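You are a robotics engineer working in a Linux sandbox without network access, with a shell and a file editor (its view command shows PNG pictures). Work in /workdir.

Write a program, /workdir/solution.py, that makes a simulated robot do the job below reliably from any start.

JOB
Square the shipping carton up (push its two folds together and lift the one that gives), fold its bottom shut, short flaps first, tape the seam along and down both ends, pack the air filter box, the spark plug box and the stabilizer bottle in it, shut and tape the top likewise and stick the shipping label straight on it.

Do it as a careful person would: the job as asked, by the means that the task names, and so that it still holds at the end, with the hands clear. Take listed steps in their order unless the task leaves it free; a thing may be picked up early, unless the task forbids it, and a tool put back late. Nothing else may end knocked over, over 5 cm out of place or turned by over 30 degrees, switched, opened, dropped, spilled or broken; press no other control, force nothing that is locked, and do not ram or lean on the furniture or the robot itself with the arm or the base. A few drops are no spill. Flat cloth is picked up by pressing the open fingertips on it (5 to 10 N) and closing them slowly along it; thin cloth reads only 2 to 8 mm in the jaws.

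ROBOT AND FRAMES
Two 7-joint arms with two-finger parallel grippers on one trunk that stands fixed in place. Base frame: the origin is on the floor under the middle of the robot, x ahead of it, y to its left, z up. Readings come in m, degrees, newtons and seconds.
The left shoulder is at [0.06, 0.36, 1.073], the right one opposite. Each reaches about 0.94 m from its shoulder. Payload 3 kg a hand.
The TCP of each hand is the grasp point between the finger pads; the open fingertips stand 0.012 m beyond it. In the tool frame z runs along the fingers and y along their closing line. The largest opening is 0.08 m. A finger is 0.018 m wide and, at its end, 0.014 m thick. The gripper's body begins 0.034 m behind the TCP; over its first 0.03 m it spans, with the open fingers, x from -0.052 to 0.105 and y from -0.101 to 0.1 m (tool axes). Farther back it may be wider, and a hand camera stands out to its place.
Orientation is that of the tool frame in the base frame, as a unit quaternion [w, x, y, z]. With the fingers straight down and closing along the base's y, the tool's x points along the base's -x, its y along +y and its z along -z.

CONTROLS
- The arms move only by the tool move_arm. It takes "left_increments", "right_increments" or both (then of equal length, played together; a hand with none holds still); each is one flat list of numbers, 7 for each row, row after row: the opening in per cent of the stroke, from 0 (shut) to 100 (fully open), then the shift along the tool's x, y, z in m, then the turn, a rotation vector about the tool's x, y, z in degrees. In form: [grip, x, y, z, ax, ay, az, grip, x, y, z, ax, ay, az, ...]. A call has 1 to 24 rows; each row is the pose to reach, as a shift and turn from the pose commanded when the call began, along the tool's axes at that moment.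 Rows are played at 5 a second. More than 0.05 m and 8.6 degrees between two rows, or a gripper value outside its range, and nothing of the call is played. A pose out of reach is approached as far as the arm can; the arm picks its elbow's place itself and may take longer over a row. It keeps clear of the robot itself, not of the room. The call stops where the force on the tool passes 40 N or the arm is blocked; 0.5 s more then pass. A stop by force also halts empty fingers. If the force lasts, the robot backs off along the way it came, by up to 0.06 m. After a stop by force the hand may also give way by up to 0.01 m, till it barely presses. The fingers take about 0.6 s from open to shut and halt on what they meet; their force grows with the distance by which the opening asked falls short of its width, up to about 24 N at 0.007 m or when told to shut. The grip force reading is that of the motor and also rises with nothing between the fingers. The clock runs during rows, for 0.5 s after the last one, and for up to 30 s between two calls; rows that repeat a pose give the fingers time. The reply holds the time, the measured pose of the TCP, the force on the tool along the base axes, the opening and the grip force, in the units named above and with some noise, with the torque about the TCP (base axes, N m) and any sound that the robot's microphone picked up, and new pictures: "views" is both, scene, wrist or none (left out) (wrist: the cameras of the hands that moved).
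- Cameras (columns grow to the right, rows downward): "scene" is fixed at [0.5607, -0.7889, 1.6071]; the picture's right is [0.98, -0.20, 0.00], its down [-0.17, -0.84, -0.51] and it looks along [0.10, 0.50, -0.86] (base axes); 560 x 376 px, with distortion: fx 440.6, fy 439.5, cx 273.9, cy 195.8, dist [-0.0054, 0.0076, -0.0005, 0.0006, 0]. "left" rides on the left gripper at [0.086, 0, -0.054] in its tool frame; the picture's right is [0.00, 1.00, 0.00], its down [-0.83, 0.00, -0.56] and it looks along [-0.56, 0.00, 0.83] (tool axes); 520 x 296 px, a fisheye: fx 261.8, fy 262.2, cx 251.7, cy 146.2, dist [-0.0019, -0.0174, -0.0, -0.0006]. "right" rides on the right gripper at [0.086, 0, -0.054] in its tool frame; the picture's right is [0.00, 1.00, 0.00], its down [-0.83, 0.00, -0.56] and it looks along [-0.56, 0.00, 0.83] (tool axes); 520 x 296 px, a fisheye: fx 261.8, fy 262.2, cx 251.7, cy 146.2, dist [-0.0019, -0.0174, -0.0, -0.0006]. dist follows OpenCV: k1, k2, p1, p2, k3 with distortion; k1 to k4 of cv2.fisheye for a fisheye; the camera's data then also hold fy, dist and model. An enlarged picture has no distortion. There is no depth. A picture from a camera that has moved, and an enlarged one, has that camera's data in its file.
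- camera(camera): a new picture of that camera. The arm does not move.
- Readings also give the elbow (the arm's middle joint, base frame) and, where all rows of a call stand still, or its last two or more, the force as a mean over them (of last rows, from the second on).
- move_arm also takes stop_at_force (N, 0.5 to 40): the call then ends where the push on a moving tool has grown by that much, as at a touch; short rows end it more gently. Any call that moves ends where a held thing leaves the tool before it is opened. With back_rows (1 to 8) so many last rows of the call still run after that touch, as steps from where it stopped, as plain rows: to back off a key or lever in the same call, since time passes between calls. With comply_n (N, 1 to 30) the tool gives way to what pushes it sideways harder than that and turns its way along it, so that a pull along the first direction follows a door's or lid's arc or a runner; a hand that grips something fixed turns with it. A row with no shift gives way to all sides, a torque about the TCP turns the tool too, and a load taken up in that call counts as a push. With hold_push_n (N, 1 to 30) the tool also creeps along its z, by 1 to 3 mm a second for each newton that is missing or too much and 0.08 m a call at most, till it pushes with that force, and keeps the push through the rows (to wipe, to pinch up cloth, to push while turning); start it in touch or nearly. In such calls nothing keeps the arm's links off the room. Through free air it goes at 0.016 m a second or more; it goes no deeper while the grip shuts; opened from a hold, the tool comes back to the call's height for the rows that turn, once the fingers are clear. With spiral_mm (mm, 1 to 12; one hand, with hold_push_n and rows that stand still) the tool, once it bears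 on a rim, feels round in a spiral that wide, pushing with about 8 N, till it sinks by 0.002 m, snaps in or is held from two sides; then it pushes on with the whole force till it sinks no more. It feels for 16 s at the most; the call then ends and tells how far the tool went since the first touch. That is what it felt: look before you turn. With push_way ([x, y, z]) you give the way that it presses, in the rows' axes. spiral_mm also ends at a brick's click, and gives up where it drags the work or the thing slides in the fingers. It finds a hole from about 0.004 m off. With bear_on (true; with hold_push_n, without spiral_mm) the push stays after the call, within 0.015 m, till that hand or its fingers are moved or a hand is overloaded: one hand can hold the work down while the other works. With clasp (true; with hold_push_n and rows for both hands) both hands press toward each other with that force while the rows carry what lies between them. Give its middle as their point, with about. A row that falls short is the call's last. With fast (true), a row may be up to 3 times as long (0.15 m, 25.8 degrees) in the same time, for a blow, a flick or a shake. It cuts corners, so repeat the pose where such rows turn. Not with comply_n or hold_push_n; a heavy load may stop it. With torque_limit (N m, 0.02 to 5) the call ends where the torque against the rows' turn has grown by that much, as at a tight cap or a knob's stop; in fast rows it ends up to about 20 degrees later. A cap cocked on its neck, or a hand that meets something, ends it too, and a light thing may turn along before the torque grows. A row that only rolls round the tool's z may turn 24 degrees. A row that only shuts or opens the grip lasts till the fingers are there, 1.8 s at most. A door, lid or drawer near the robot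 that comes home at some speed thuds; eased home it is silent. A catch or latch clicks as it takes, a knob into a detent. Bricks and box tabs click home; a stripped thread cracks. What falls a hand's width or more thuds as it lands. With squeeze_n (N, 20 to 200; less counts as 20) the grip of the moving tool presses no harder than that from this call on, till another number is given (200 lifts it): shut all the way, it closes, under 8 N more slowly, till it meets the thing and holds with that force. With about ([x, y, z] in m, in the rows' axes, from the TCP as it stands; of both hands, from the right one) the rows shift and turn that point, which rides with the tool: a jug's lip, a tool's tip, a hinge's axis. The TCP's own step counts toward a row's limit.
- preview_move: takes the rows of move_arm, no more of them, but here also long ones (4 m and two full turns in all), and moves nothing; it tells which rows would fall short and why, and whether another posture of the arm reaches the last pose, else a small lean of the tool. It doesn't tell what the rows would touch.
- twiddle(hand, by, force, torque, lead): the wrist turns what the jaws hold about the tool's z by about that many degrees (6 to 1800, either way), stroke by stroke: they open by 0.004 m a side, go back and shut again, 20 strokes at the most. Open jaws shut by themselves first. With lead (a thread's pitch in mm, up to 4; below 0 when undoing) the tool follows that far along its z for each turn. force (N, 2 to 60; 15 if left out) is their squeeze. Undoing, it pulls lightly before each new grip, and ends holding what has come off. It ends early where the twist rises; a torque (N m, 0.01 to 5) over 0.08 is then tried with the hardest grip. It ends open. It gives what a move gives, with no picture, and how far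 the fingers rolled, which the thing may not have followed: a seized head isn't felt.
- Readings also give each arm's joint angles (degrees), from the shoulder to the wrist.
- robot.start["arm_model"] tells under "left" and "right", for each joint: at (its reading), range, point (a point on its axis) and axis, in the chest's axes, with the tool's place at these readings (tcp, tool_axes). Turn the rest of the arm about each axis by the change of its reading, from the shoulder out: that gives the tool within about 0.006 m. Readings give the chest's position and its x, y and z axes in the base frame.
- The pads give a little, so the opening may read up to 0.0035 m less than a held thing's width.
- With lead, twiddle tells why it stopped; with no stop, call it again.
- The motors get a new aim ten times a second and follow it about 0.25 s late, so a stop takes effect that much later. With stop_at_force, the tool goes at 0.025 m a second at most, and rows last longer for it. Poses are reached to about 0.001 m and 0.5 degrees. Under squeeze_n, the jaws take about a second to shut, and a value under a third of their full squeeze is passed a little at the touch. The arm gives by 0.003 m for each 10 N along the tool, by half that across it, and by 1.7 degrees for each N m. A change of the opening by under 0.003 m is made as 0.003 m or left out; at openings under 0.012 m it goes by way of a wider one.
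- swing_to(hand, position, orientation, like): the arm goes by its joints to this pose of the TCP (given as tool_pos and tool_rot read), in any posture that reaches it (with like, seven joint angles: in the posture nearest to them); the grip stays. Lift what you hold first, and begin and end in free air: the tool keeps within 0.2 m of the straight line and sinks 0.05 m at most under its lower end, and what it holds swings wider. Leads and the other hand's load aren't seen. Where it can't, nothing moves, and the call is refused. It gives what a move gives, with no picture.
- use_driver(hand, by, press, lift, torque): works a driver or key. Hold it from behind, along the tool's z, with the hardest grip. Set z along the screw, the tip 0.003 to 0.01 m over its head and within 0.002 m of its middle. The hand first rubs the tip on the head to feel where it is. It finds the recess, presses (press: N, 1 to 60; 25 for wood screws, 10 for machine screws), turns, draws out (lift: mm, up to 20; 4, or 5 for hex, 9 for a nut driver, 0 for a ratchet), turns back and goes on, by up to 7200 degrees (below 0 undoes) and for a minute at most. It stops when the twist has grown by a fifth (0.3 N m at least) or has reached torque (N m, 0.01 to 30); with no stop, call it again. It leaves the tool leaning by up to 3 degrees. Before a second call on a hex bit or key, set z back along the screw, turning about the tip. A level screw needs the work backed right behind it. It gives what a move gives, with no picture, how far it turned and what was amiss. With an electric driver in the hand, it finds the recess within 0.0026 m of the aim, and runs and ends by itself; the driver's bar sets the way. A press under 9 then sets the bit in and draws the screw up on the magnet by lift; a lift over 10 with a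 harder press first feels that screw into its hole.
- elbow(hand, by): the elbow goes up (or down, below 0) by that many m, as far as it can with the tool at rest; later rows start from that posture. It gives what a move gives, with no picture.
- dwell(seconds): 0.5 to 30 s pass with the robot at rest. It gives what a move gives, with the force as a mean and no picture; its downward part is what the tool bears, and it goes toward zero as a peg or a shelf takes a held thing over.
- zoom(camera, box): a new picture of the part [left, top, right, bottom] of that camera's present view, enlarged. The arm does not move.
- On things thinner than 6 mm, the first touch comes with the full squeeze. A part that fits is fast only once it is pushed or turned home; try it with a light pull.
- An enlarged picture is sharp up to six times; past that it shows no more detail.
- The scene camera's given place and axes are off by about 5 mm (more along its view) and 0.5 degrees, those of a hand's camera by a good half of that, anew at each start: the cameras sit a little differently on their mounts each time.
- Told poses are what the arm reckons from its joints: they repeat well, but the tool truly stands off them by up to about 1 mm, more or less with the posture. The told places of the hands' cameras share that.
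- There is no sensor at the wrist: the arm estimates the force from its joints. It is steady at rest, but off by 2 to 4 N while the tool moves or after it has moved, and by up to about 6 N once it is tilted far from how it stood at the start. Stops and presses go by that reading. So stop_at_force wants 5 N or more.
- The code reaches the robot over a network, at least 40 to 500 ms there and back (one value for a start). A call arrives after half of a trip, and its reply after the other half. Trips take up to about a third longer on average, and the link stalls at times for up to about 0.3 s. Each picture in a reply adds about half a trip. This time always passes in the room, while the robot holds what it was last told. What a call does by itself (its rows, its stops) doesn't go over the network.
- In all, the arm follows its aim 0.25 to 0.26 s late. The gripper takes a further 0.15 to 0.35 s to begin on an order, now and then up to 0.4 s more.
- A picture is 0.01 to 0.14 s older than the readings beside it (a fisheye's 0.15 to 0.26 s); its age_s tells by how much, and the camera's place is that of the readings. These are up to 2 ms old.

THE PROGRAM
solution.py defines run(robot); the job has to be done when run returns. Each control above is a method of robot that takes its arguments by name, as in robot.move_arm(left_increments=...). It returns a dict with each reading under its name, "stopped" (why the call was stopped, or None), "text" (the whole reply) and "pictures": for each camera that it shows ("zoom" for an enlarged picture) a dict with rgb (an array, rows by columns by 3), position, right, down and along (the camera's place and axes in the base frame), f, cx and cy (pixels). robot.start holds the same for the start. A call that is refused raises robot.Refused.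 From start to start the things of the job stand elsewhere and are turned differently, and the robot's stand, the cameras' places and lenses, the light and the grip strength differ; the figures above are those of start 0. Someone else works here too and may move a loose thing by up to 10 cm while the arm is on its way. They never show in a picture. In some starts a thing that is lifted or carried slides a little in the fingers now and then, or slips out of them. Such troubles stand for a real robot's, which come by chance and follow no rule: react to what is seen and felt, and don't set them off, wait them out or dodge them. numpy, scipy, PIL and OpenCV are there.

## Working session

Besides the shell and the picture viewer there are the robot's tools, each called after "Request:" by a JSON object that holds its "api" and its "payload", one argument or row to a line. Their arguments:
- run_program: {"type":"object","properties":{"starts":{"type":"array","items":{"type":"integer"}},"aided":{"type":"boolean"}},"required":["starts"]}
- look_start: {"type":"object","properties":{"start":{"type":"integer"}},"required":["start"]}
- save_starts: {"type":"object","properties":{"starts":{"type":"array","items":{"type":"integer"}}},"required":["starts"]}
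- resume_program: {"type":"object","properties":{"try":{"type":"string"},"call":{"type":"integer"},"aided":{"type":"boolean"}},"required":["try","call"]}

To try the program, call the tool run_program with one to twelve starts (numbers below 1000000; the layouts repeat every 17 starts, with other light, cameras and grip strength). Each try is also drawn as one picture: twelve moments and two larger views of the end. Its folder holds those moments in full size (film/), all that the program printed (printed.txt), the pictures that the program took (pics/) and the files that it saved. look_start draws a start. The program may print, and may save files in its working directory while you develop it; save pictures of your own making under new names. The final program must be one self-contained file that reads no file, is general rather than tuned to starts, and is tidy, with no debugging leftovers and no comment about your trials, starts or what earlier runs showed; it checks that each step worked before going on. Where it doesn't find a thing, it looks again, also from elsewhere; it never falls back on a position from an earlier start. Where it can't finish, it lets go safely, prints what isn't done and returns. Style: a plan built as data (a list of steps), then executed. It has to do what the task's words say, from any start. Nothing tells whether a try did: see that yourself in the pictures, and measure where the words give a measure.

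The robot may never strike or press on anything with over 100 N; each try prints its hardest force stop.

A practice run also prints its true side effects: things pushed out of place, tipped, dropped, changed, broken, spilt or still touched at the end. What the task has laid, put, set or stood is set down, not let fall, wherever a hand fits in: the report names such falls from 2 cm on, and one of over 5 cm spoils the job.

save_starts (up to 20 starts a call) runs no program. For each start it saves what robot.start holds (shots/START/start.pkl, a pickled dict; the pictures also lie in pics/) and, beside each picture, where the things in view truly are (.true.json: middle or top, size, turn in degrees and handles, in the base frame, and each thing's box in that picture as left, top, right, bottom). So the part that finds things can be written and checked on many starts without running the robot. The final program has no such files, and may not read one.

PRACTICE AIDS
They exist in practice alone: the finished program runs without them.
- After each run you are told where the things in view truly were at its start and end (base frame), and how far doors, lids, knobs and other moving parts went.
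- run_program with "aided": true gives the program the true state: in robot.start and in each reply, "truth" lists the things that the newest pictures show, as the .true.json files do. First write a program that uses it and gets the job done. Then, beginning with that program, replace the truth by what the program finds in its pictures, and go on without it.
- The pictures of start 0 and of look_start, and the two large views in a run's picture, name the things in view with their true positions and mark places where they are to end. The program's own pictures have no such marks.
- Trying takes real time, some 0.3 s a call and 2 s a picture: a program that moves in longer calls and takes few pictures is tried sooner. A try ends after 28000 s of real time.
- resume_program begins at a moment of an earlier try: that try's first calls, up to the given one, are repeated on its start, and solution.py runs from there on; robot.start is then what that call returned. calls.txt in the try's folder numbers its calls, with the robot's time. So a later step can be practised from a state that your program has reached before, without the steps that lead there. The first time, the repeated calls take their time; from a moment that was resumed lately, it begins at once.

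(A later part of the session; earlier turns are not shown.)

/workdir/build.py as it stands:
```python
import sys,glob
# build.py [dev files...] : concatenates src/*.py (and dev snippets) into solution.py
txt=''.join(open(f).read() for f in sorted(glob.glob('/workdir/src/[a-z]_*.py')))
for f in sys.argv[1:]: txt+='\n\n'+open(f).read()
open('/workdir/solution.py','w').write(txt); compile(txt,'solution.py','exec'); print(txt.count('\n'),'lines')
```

```bash
cd /workdir && python3 build.py && wc solution.py && python3 -m pyflakes solution.py 2>&1 | head; rm -rf bak/src_109 && cp -r src bak/src_109 && cp solution.py bak/solution_109.py && diff bak/solution_101.py solution.py
```

```text
2452 lines
  2452  15007 123184 solution.py
python3.13: No module named pyflakes
1187c1187
<                  Stroke([flat(0, -0.008, -0.003)], [flat(1, -0.008, -0.0076)], step=0.004, hold=2, gauge=True),
---
>                  Stroke([flat(0, -0.008, -0.003)], [flat(1, -0.008, -0.0076)], step=0.0015, hold=2, gauge=True),
1370,1374c1370,1391
< def drawing(thing, shift, lean, camera):
<     """Both fingertips come down on a thing and draw it over the table."""
<     top = at_height(thing.body().c, skin(thing.body())[:, 2].max() + FINGERTIP[2] - 0.0045 + abs(lean) * 0.00013)
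<     return [Pose(top + on * shift + up * Z, aim(-blend(Z, camera, lean), camera), 20)
<             for on, up in ((0, 0.04), (0, 0), (1, 0), (1, 0.04))]
---
> def touches(thing):
>     """Ways to press on a thing with the fingertips: over its middle or a box's ends, from plumb to far aslant."""
>     body, heights = thing.body(), np.arange(TABLE + 0.13, TABLE, -0.0005)[:, None] * Z
>     ends = [0] if body.round else np.array([0, 1, -1]) * (body.half[0] - 0.013)
>     may_roll, yaw = body.round and abs(body.R[2, 2]) < 0.5, bearing(body.R[:, 2])
>     for lean, end, about, turn in itertools.product((0, 14, 30, 45, 60), ends, *[range(0, 360, 30)] * 2):
>         R = rot(heading(yaw + about), lean) @ aim(-Z, heading(yaw + turn))
>         if (about and not lean) or (may_roll and abs(R[:, 1] @ heading(yaw + 90)) < 0.99):
>             continue
>         tips = fingers(20) @ R.T
>         places = at_height(body.c + end * body.R[:, 0], 0) - tips[tips[:, 2] < tips[:, 2].min() + 0.001].mean(0) + heights
>         gaps = np.min([distance_to(solid, places[:, None] + tips).min(1) for solid in thing.solids()], 0)
>         press = Pose(places[np.argmax(gaps < 0)] - 0.0035 * Z, R, 20)
>         if min(placed(HOUSING, press)[:, 2].min() - TABLE, clearance(placed(HOUSING, press), thing.solids())) > 0.008:
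>             yield press
> 
> 
> def drawing(press, shift):
>     """The fingertips come down on a thing and draw it over the table."""
>     over = shifted(press, 0.012 * Z)
>     return [shifted(backed(over, 0.03), 0.05 * Z), backed(over, 0.03), over, press,
>             shifted(press, shift), shifted(press, shift + 0.04 * Z)]
1391c1408
<     lane = [(-0.14, 0.03, -10), (-0.14, -0.042, -10), (-0.114, 0.005, -10), (0.1, 0.005, -15), (0.13, 0.005, -45),
---
>     lane = [(-0.14, 0.03, -10), (-0.14, -0.054, -10), (-0.114, 0.005, -10), (0.1, 0.005, -15), (0.13, 0.005, -45),
1475a1493,1498
> def passing(carton, to):
>     """For each stage of the carton's way to a place, points on its edges and corners."""
>     stages = [carton.changed(c=pose.p, M=pose.R) for pose in way(carton, to, 0)[:-1]] + [to]
>     return [np.vstack([points(solid) for solid in stage.solids() for points in (rim, skin)]) for stage in stages]
> 
> 
1478,1480c1501
<     stages = [carton.changed(c=pose.p, M=pose.R) for pose in way(carton, to, 0)[:-1]] + [to]
<     return lowest(np.vstack(hands_sweep(strokes, span)
<                             + [rim(solid) for stage in part(stages, *span) for solid in stage.solids()]))
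---
>     return lowest(np.vstack(hands_sweep(strokes, span) + part(passing(carton, to), *span)))
1936c1957,1958
<         for remedy in self.bench.seek, self.drag, self.drag, None:
---
>         drag = functools.partial(self.drag, staying=staying)
>         for remedy in self.bench.seek, drag, drag, None:
1947,1949c1969,1971
<     def free_way(self, name, paths, hands=HANDS[::-1]):
<         """The first of some paths that a hand can follow clear of all but one thing, with that hand; or None."""
<         boxes = self.bench.obstacles(name)
---
>     def free_way(self, name, paths, hands=HANDS[::-1], absent=()):
>         """The first of some paths to a thing that a hand can follow clear of the others, with that hand; or None."""
>         boxes = self.bench.obstacles(name, *absent)
1958c1980
<     def can_slide(self, thing, to):
---
>     def can_slide(self, thing, to, absent=()):
1960c1982
<         boxes, points = self.bench.obstacles(thing.name), (thing.rim() - thing.c) @ thing.M
---
>         boxes, points = self.bench.obstacles(thing.name, *absent), (thing.rim() - thing.c) @ thing.M
1967d1988
<         require(way, f"there is no room to get at the {thing.name}")
1971,1972c1992,1993
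<         self.rig.move(**{hand: path[1]}, step=0.005, hold=2)
<         self.rig.move(**{hand: path[2:]}, step=0.008)
---
>         self.rig.move(**{hand: path[1:-2]}, step=0.005, hold=2)
>         self.rig.move(**{hand: path[-2:]}, step=0.008)
1976,1978c1997,2005
<     def drag(self, name, toward=SHARED):
<         """Draw a thing that cannot be grasped where it lies to a freer place."""
<         thing, boxes = self.bench.things[name], self.bench.obstacles(name)
---
>     def way_to_drag(self, thing, toward, absent):
>         """How to draw a thing to a freer place, if there is any way."""
>         name, boxes = thing.name, self.bench.obstacles(thing.name, *absent)
> 
>         def cost(to):
>             hemmed_in = name in GOODS and not any(
>                 self.has_room(hand, to, grasp, boxes, 0.01) for grasp in grasps(to) for hand in HANDS)
>             return hemmed_in + 0.3 * np.linalg.norm((to.c - toward)[:2]) - min(clearance(to.rim(), boxes), 0.09)
> 
1980,1985c2007,2021
<         places.sort(key=lambda to: 0.3 * np.linalg.norm((to.c - toward)[:2]) - min(clearance(to.rim(), boxes), 0.09))
<         axis = thing.body().R[:, 2]
<         cameras = (axis, -axis) if thing.body().round and abs(axis[2]) < 0.5 else [heading(turn) for turn in range(0, 360, 30)]
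<         way = self.free_way(name, (drawing(thing, to.c - thing.c, lean, camera) for to in places if self.can_slide(thing, to)
<                                    for lean in (0, 14, -14) for camera in cameras))
<         self.shove(way, thing, way and thing.moved(*(way[1][2].p - way[1][1].p)[:2], 0))
---
>         places = sorted((to for to in places if self.can_slide(thing, to, absent)), key=cost)
>         presses = (press for press in touches(thing) if self.free_way(name, [drawing(press, 0)[:-2]], absent=absent))
>         return self.free_way(name, (drawing(press, to.c - thing.c)
>                                     for to, press in itertools.product(places, itertools.islice(presses, 16))), absent=absent)
> 
>     def drag(self, name, toward=SHARED, staying=()):
>         """Draw a thing that cannot be grasped where it lies to a freer place; where goods hem it in, move those first."""
>         thing, loose = self.bench.things[name], [good for good in GOODS if good not in staying]
>         way = self.way_to_drag(thing, toward, ()) or self.way_to_drag(thing, toward, loose)
>         require(way, f"there is no room to get at the {name}")
>         shift = way[1][-2].p - way[1][-3].p
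>         room = np.vstack(hands_sweep([Stroke(way[1])]) + [thing.rim() + on * shift for on in np.linspace(0.3, 1, 6)])
>         for good in self.near(room, 0.004, name, *staying):
>             self.move_good(good, HANDS, [room], staying)
>         self.shove(way, thing, thing.moved(*shift[:2], 0))
2112,2115c2148,2153
<     def can_carry(self, to):
<         """Whether the arms can follow the carton to a place."""
<         strokes, boxes = carrying(self.bench.carton, to), self.bench.obstacles(*GOODS)
<         return all(self.rig.ease_from_above(hand, path_of(hand, strokes), boxes) > 2 for hand in HANDS if path_of(hand, strokes))
---
>     def can_carry(self, carton, to):
>         """Whether the carton keeps off the things that have to stay on its way to a place, and the arms can follow it."""
>         strokes, fixed = carrying(carton, to), self.bench.solids(*GOODS)
>         gaps, boxes = [clearance(points, fixed) for points in passing(carton, to)], fixed + self.bench.walls + carton.bulk()
>         return min(gaps) > min(gaps[0] - 0.002, gaps[-1] - 0.002, 0.01) and all(
>             self.rig.ease_from_above(hand, path_of(hand, strokes), boxes) > 2 for hand in HANDS if path_of(hand, strokes))
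2117,2118c2155,2156
<     def stopover(self, to):
<         """Where to set down a carton that cannot be carried to its place in one go."""
---
>     def stops(self, to):
>         """Where to set the carton down on its way to a place: only there, unless it cannot be carried in one go."""
2122,2123c2160,2162
<         return next((stop for stop in (to.moved(*shift) for shift in shifts[1:]) if not is_at(carton, stop, 2)
<                      and clearance(sweep(carrying(carton, stop), carton, stop), fixed) > 0.008 and self.can_carry(stop)), to)
---
>         stopovers = () if self.can_carry(carton, to) else (to.moved(*shift) for shift in shifts[1:])
>         return next(([stop, to] for stop in stopovers if clearance(sweep(carrying(carton, stop), stop, stop), fixed) > 0.008
>                      and self.can_carry(carton, stop) and self.can_carry(stop, to)), [to])
2128,2132c2167,2172
<         if not step.done(bench.carton, self.outcome(step, bench.carton)):
<             self.get_ready(step)
<             carton, goal = bench.carton, self.outcome(step, bench.carton)
<             to = self.stopover(goal) if step.strokes is carrying and not self.can_carry(goal) else goal
<             strokes = step.strokes(carton, to)
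---
>         if step.done(bench.carton, self.outcome(step, bench.carton)):
>             return
>         self.get_ready(step)
>         goal = self.outcome(step, bench.carton)
>         for to in self.stops(goal) if step.strokes is carrying else [goal]:
>             carton, strokes = bench.carton, step.strokes(bench.carton, to)
2137c2177
<             require(step.done(bench.carton, goal), f"could not {step.goal}")
---
>             require(step.done(bench.carton, to), f"could not {step.goal}")
2169c2209
<         rig.move(right=[gun(-0.14, 0.03, -10), gun(-0.14, -0.042, -10)], turn=4)
---
>         rig.move(right=[gun(-0.14, 0.03, -10), gun(-0.14, -0.054, -10)], turn=4)
2171,2172c2211,2212
<         wall = -0.127 + self.feel(gun(-0.131, -0.042, -10), -carton.a, 7, by_ear=True)[0]
<         rig.move(right=[gun(wall, -0.042, -10), gun(wall, -0.022, -10)], step=0.004)
---
>         wall = -0.127 + self.feel(gun(-0.131, -0.054, -10), -carton.a, 7, by_ear=True)[0]
>         rig.move(right=[gun(wall, -0.054, -10), gun(wall, -0.022, -10)], step=0.004)
```

Request:
{"api": "run_program", "payload": {
  "starts": [85,83,75,76,77,78]
}}

```text
start 85: the program ran to its end; ended at 1372 s after 568 calls; force stops 0; side effects: none; picture: runs/109_start85/film.png
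truly, at the start (base frame, m): shipping carton middle [0.63, -0.319, 0.742], turned -74.0 degrees; air filter box middle [0.607, -0.07, 0.756], turned -45.0 degrees; shipping carton inside top [0.587, -0.332, 0.818], turned -74.0 degrees; spark plug box middle [0.814, -0.211, 0.753], turned -126.0 degrees; stabilizer bottle middle [0.684, 0.096, 0.779], turned -14.0 degrees; shipping label middle [0.725, -0.084, 0.815], turned -94.0 degrees; label feeder middle [0.751, -0.086, 0.777], turned -94.0 degrees; shipping carton back bottom flap middle [0.586, -0.488, 0.751], turned to 0.0 degrees (shut 90.0, open 0.0); shipping carton front bottom flap middle [0.544, -0.344, 0.742], turned to 0.0 degrees (shut 90.0, open 0.0); shipping carton right bottom flap middle [0.6, -0.521, 0.744], turned to -0.0 degrees (shut 90.0, open 0.0); shipping carton left bottom flap middle [0.538, -0.309, 0.748], turned to 0.0 degrees (shut 90.0, open 0.0); shipping carton back wall middle [0.671, -0.463, 0.751], turned to 178.0 degrees (shut 90.0, open 0.0); shipping carton right wall middle [0.681, -0.497, 0.744], turned to 2.0 degrees (shut 90.0, open 0.0); shipping carton left wall middle [0.62, -0.286, 0.748], turned to 2.0 degrees (shut 90.0, open 0.0); shipping carton back top flap middle [0.757, -0.439, 0.751], turned to 0.0 degrees (shut 90.0, open 0.0); shipping carton left top flap middle [0.702, -0.262, 0.748], turned to 0.0 degrees (shut 90.0, open 0.0)
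truly, at the end (base frame, m): shipping carton middle [0.637, -0.215, 0.792], turned 0.0 degrees; shipping label middle [0.636, -0.257, 0.845], turned -90.0 degrees; pawl block middle [0.69, 0.465, 0.748], turned -90.0 degrees; shipping carton left top flap middle [0.564, -0.292, 0.839], turned to 90.0 degrees (shut 90.0, open 0.0); shipping carton back top flap middle [0.638, -0.331, 0.843], turned to 90.2 degrees (shut 90.0, open 0.0); shipping carton back wall middle [0.638, -0.369, 0.792], turned to 90.1 degrees (shut 90.0, open 0.0); shipping carton left wall middle [0.526, -0.292, 0.792], turned to 89.9 degrees (shut 90.0, open 0.0)
truly, parts that move: shipping carton back bottom flap turns from 90 (shut) to 0 (open) degrees: 0 at the start, 0 to 90.2 on the way, 90 at the end; shipping carton front bottom flap turns from 90 (shut) to 0 (open) degrees: 0 at the start, 0 to 90.2 on the way, 90 at the end; shipping carton right bottom flap turns from 90 (shut) to 0 (open) degrees: -0 at the start, -0 to 89.9 on the way, 89.7 at the end; shipping carton left bottom flap turns from 90 (shut) to 0 (open) degrees: 0 at the start, 0 to 89.9 on the way, 89.7 at the end; shipping carton back wall turns from 90 (shut) to 0 (open) degrees: 178 at the start, 90.1 to 178 on the way, 90.1 at the end; shipping carton right wall turns from 90 (shut) to 0 (open) degrees: 2 at the start, 2 to 89.9 on the way, 89.9 at the end; shipping carton left wall turns from 90 (shut) to 0 (open) degrees: 2 at the start, 2 to 89.9 on the way, 89.9 at the end; shipping carton back top flap turns from 90 (shut) to 0 (open) degrees: 0 at the start, -48.4 to 90.3 on the way, 90.2 at the end
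Trouble with 'clear a place to work': the spark plug box has slid in the jaws
Trouble with 'clear a place to work': the spark plug box has slid in the jaws
Trouble with 'clear a place to work': the spark plug box has slid in the jaws
Trouble with 'tape the top seam': the tape does not run from wall to wall
Trouble with 'tape the top seam': the right arm stopped short (stopped in row 6 (right hand): the held thing left the tool; the commanded pose is now the measured one)
Done.

start 83: the program ran to its end; ended at 1202 s after 476 calls; force stops 1, the hardest at 40 N; side effects: none; picture: runs/109_start83/film.png
truly, at the start (base frame, m): shipping carton middle [0.678, -0.276, 0.742], turned -83.0 degrees; air filter box middle [0.661, -0.083, 0.756], turned 178.0 degrees; shipping carton inside top [0.633, -0.282, 0.818], turned -83.0 degrees; spark plug box middle [0.756, 0.087, 0.753], turned 1.0 degrees; stabilizer bottle middle [0.617, -0.006, 0.779], turned 87.0 degrees; shipping label middle [0.792, -0.081, 0.815], turned -84.0 degrees; label feeder middle [0.817, -0.079, 0.777], turned -84.0 degrees; shipping carton front bottom flap middle [0.589, -0.287, 0.742], turned to 0.0 degrees (shut 90.0, open 0.0); shipping carton left bottom flap middle [0.589, -0.252, 0.748], turned to 0.0 degrees (shut 90.0, open 0.0); shipping carton back bottom flap middle [0.608, -0.436, 0.751], turned to 0.0 degrees (shut 90.0, open 0.0); shipping carton right bottom flap middle [0.616, -0.47, 0.744], turned to -0.0 degrees (shut 90.0, open 0.0); shipping carton left wall middle [0.673, -0.241, 0.748], turned to 2.0 degrees (shut 90.0, open 0.0); shipping carton back wall middle [0.696, -0.425, 0.751], turned to 178.0 degrees (shut 90.0, open 0.0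); shipping carton right wall middle [0.7, -0.46, 0.744], turned to 2.0 degrees (shut 90.0, open 0.0)
truly, at the end (base frame, m): shipping carton middle [0.639, -0.232, 0.792], turned 1.0 degrees; shipping label middle [0.638, -0.275, 0.845], turned -90.0 degrees; shipping carton left top flap middle [0.567, -0.31, 0.839], turned to 90.0 degrees (shut 90.0, open 0.0); shipping carton back top flap middle [0.641, -0.348, 0.843], turned to 90.2 degrees (shut 90.0, open 0.0); pawl block middle [0.69, 0.465, 0.748], turned -90.0 degrees; shipping carton back wall middle [0.641, -0.386, 0.792], turned to 90.3 degrees (shut 90.0, open 0.0); shipping carton left wall middle [0.529, -0.31, 0.792], turned to 89.7 degrees (shut 90.0, open 0.0)
truly, parts that move: shipping carton front bottom flap turns from 90 (shut) to 0 (open) degrees: 0 at the start, -2.1 to 90.3 on the way, 90 at the end; shipping carton left bottom flap turns from 90 (shut) to 0 (open) degrees: 0 at the start, 0 to 140.6 on the way, 89.7 at the end; shipping carton back bottom flap turns from 90 (shut) to 0 (open) degrees: 0 at the start, -1.3 to 90.3 on the way, 90 at the end; shipping carton right bottom flap turns from 90 (shut) to 0 (open) degrees: -0 at the start, -0 to 142.8 on the way, 89.7 at the end; shipping carton left wall turns from 90 (shut) to 0 (open) degrees: 2 at the start, 2 to 135 on the way, 89.7 at the end; shipping carton back wall turns from 90 (shut) to 0 (open) degrees: 178 at the start, 45 to 178 on the way, 90.3 at the end; shipping carton right wall turns from 90 (shut) to 0 (open) degrees: 2 at the start, 2 to 135 on the way, 89.7 at the end; shipping carton left top flap turns from 90 (shut) to 0 (open) degrees: 0 at the start, -83.4 to 141 on the way, 90 at the end
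Trouble with 'lay the label on the top': the left arm stopped short (stopped in row 4 (left hand): the force on the tool passed its limit at 40 N (the readings are from after the stop); the commanded pose is now the measured one)
Done.

start 75: the program ran to its end; ended at 1203 s after 463 calls; force stops 0; side effects: none; picture: runs/109_start75/film.png
truly, at the start (base frame, m): shipping carton middle [0.756, -0.314, 0.742], turned -94.0 degrees; air filter box middle [0.677, -0.052, 0.756], turned -168.0 degrees; shipping carton inside top [0.711, -0.31, 0.818], turned -94.0 degrees; spark plug box middle [0.717, -0.132, 0.753], turned -174.0 degrees; stabilizer bottle middle [0.655, 0.087, 0.779], turned 89.0 degrees; shipping label middle [0.876, -0.012, 0.815], turned -94.0 degrees; pawl block middle [0.69, 0.465, 0.748], turned -90.0 degrees; starter bolt middle [0.73, 0.735, 0.797], turned -90.0 degrees; shipping carton back bottom flap middle [0.656, -0.457, 0.751], turned to 0.0 degrees (shut 90.0, open 0.0); shipping carton front bottom flap middle [0.667, -0.307, 0.742], turned to 0.0 degrees (shut 90.0, open 0.0); guide plate middle [0.73, 0.735, 0.79], turned -90.0 degrees; shipping carton left bottom flap middle [0.674, -0.272, 0.748], turned to 0.0 degrees (shut 90.0, open 0.0); shipping carton right bottom flap middle [0.658, -0.492, 0.744], turned to -0.0 degrees (shut 90.0, open 0.0); recoil starter middle [0.73, 0.727, 0.77], turned -90.0 degrees
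truly, at the end (base frame, m): shipping carton middle [0.656, -0.172, 0.792], turned 5.0 degrees; shipping label middle [0.657, -0.214, 0.845], turned -85.0 degrees; pawl block middle [0.69, 0.465, 0.748], turned -90.0 degrees
truly, parts that move: shipping carton back bottom flap turns from 90 (shut) to 0 (open) degrees: 0 at the start, 0 to 90.3 on the way, 90 at the end; shipping carton front bottom flap turns from 90 (shut) to 0 (open) degrees: 0 at the start, -1.3 to 90.3 on the way, 90 at the end; shipping carton left bottom flap turns from 90 (shut) to 0 (open) degrees: 0 at the start, 0 to 141.7 on the way, 89.7 at the end; shipping carton right bottom flap turns from 90 (shut) to 0 (open) degrees: -0 at the start, -0 to 143.1 on the way, 89.7 at the end; shipping carton left wall turns from 90 (shut) to 0 (open) degrees: 2 at the start, 2 to 135 on the way, 89.5 at the end; shipping carton back wall turns from 90 (shut) to 0 (open) degrees: 178 at the start, 45 to 178 on the way, 90.5 at the end; shipping carton left top flap turns from 90 (shut) to 0 (open) degrees: 0 at the start, -84.1 to 141.2 on the way, 90 at the end; shipping carton front top flap turns from 90 (shut) to 0 (open) degrees: 0 at the start, -87.2 to 90.3 on the way, 90.3 at the end
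Trouble with 'lay the flat carton straight': could not lay the flat carton straight
Done.

start 76: the program ran to its end; ended at 1158 s after 461 calls; force stops 0; side effects: none; picture: runs/109_start76/film.png
truly, at the start (base frame, m): shipping carton middle [0.682, -0.176, 0.742], turned -83.0 degrees; air filter box middle [0.781, 0.136, 0.756], turned 147.0 degrees; shipping carton inside top [0.638, -0.182, 0.818], turned -83.0 degrees; spark plug box middle [0.687, 0.017, 0.753], turned -120.0 degrees; stabilizer bottle middle [0.896, 0.199, 0.779], turned -169.0 degrees; shipping label middle [0.902, 0.042, 0.815], turned -87.0 degrees; shipping carton front bottom flap middle [0.594, -0.187, 0.742], turned to 0.0 degrees (shut 90.0, open 0.0); shipping carton back bottom flap middle [0.612, -0.336, 0.751], turned to 0.0 degrees (shut 90.0, open 0.0); shipping carton left bottom flap middle [0.594, -0.152, 0.748], turned to 0.0 degrees (shut 90.0, open 0.0); shipping carton back wall middle [0.7, -0.325, 0.751], turned to 178.0 degrees (shut 90.0, open 0.0); shipping carton left wall middle [0.678, -0.141, 0.748], turned to 2.0 degrees (shut 90.0, open 0.0); shipping carton left top flap middle [0.762, -0.131, 0.748], turned to 0.0 degrees (shut 90.0, open 0.0); shipping carton front top flap middle [0.77, -0.166, 0.742], turned to 0.0 degrees (shut 90.0, open 0.0); shipping carton back top flap middle [0.788, -0.314, 0.751], turned to 0.0 degrees (shut 90.0, open 0.0)
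truly, at the end (base frame, m): shipping carton middle [0.683, -0.167, 0.792], turned -1.0 degrees; shipping label middle [0.682, -0.207, 0.845], turned -91.0 degrees
truly, parts that move: shipping carton front bottom flap turns from 90 (shut) to 0 (open) degrees: 0 at the start, -0.6 to 90.3 on the way, 90 at the end; shipping carton back bottom flap turns from 90 (shut) to 0 (open) degrees: 0 at the start, -0.1 to 90.3 on the way, 90 at the end; shipping carton left bottom flap turns from 90 (shut) to 0 (open) degrees: 0 at the start, 0 to 142.6 on the way, 89.7 at the end; shipping carton back wall turns from 90 (shut) to 0 (open) degrees: 178 at the start, 45 to 178 on the way, 91 at the end; shipping carton left wall turns from 90 (shut) to 0 (open) degrees: 2 at the start, 2 to 135 on the way, 89 at the end; shipping carton left top flap turns from 90 (shut) to 0 (open) degrees: 0 at the start, -84 to 141.3 on the way, 90 at the end; shipping carton front top flap turns from 90 (shut) to 0 (open) degrees: 0 at the start, -86.5 to 90.3 on the way, 90.3 at the end; shipping carton back top flap turns from 90 (shut) to 0 (open) degrees: 0 at the start, -87.1 to 90.3 on the way, 90.2 at the end
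Done.

start 77: the program ran to its end; ended at 1287 s after 486 calls; force stops 0; side effects: none; picture: runs/109_start77/film.png
truly, at the start (base frame, m): shipping carton middle [0.694, -0.317, 0.742], turned -73.0 degrees; air filter box middle [0.688, -0.075, 0.756], turned 93.0 degrees; shipping carton inside top [0.651, -0.33, 0.818], turned -73.0 degrees; spark plug box middle [0.92, -0.176, 0.753], turned -134.0 degrees; stabilizer bottle middle [0.676, 0.045, 0.779], turned -7.0 degrees; shipping label middle [0.79, 0.017, 0.815], turned -82.0 degrees; shipping carton left bottom flap middle [0.603, -0.308, 0.748], turned to 0.0 degrees (shut 90.0, open 0.0); shipping carton front bottom flap middle [0.609, -0.343, 0.742], turned to 0.0 degrees (shut 90.0, open 0.0); shipping carton left wall middle [0.684, -0.283, 0.748], turned to 2.0 degrees (shut 90.0, open 0.0); shipping carton back bottom flap middle [0.654, -0.486, 0.751], turned to 0.0 degrees (shut 90.0, open 0.0); shipping carton right bottom flap middle [0.668, -0.518, 0.744], turned to -0.0 degrees (shut 90.0, open 0.0); label feeder middle [0.816, 0.02, 0.777], turned -82.0 degrees; shipping carton left top flap middle [0.765, -0.258, 0.748], turned to 0.0 degrees (shut 90.0, open 0.0); shipping carton back wall middle [0.739, -0.46, 0.751], turned to 178.0 degrees (shut 90.0, open 0.0); shipping carton front top flap middle [0.779, -0.29, 0.742], turned to 0.0 degrees (shut 90.0, open 0.0)
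truly, at the end (base frame, m): shipping carton middle [0.692, -0.171, 0.792], turned -1.0 degrees; shipping label middle [0.689, -0.213, 0.845], turned -91.0 degrees
truly, parts that move: shipping carton left bottom flap turns from 90 (shut) to 0 (open) degrees: 0 at the start, 0 to 141.4 on the way, 89.7 at the end; shipping carton front bottom flap turns from 90 (shut) to 0 (open) degrees: 0 at the start, -1.8 to 90.3 on the way, 90 at the end; shipping carton left wall turns from 90 (shut) to 0 (open) degrees: 2 at the start, 2 to 135 on the way, 89.3 at the end; shipping carton back bottom flap turns from 90 (shut) to 0 (open) degrees: 0 at the start, -1.2 to 90.3 on the way, 90 at the end; shipping carton right bottom flap turns from 90 (shut) to 0 (open) degrees: -0 at the start, -0 to 142.6 on the way, 89.7 at the end; shipping carton left top flap turns from 90 (shut) to 0 (open) degrees: 0 at the start, -84.2 to 141.1 on the way, 90 at the end; shipping carton back wall turns from 90 (shut) to 0 (open) degrees: 178 at the start, 45 to 178 on the way, 90.7 at the end; shipping carton front top flap turns from 90 (shut) to 0 (open) degrees: 0 at the start, -86.9 to 90.3 on the way, 90.3 at the end
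Done.

start 78: the program ran to its end; ended at 1197 s after 482 calls; force stops 0; side effects: none; picture: runs/109_start78/film.png
truly, at the start (base frame, m): shipping carton middle [0.71, -0.28, 0.742], turned -90.0 degrees; air filter box middle [0.805, 0.106, 0.756], turned 30.0 degrees; shipping carton inside top [0.665, -0.28, 0.818], turned -90.0 degrees; spark plug box middle [0.739, -0.017, 0.753], turned -20.0 degrees; stabilizer bottle middle [0.67, 0.096, 0.779], turned -91.0 degrees; shipping label middle [0.85, -0.025, 0.815], turned -90.0 degrees; shipping carton left bottom flap middle [0.625, -0.245, 0.748], turned to 0.0 degrees (shut 90.0, open 0.0); shipping carton front bottom flap middle [0.621, -0.28, 0.742], turned to 0.0 degrees (shut 90.0, open 0.0); shipping carton back bottom flap middle [0.621, -0.43, 0.751], turned to 0.0 degrees (shut 90.0, open 0.0); shipping carton right bottom flap middle [0.625, -0.465, 0.744], turned to -0.0 degrees (shut 90.0, open 0.0); shipping carton left wall middle [0.71, -0.245, 0.748], turned to 2.0 degrees (shut 90.0, open 0.0); label feeder middle [0.876, -0.025, 0.777], turned -90.0 degrees; shipping carton back wall middle [0.71, -0.43, 0.751], turned to 178.0 degrees (shut 90.0, open 0.0); shipping carton right wall middle [0.71, -0.465, 0.744], turned to 2.0 degrees (shut 90.0, open 0.0); pawl block middle [0.69, 0.465, 0.748], turned -90.0 degrees; shipping carton left top flap middle [0.795, -0.245, 0.748], turned to 0.0 degrees (shut 90.0, open 0.0)
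truly, at the end (base frame, m): shipping carton middle [0.652, -0.184, 0.792], turned 4.0 degrees; shipping label middle [0.656, -0.225, 0.845], turned -85.0 degrees; pawl block middle [0.69, 0.465, 0.748], turned -90.0 degrees
truly, parts that move: shipping carton left bottom flap turns from 90 (shut) to 0 (open) degrees: 0 at the start, 0 to 142.2 on the way, 89.7 at the end; shipping carton front bottom flap turns from 90 (shut) to 0 (open) degrees: 0 at the start, -1 to 90.3 on the way, 90 at the end; shipping carton back bottom flap turns from 90 (shut) to 0 (open) degrees: 0 at the start, 0 to 90.3 on the way, 90 at the end; shipping carton right bottom flap turns from 90 (shut) to 0 (open) degrees: -0 at the start, -0 to 142 on the way, 89.7 at the end; shipping carton left wall turns from 90 (shut) to 0 (open) degrees: 2 at the start, 2 to 134.9 on the way, 88.9 at the end; shipping carton back wall turns from 90 (shut) to 0 (open) degrees: 178 at the start, 45.1 to 178 on the way, 91.1 at the end; shipping carton right wall turns from 90 (shut) to 0 (open) degrees: 2 at the start, 2 to 134.9 on the way, 88.9 at the end; shipping carton left top flap turns from 90 (shut) to 0 (open) degrees: 0 at the start, -84.7 to 141.1 on the way, 90 at the end
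Trouble with 'tape the bottom seam': the right arm stopped short (stopped in row 5 (right hand): the held thing left the tool; the commanded pose is now the measured one)
Done.
```

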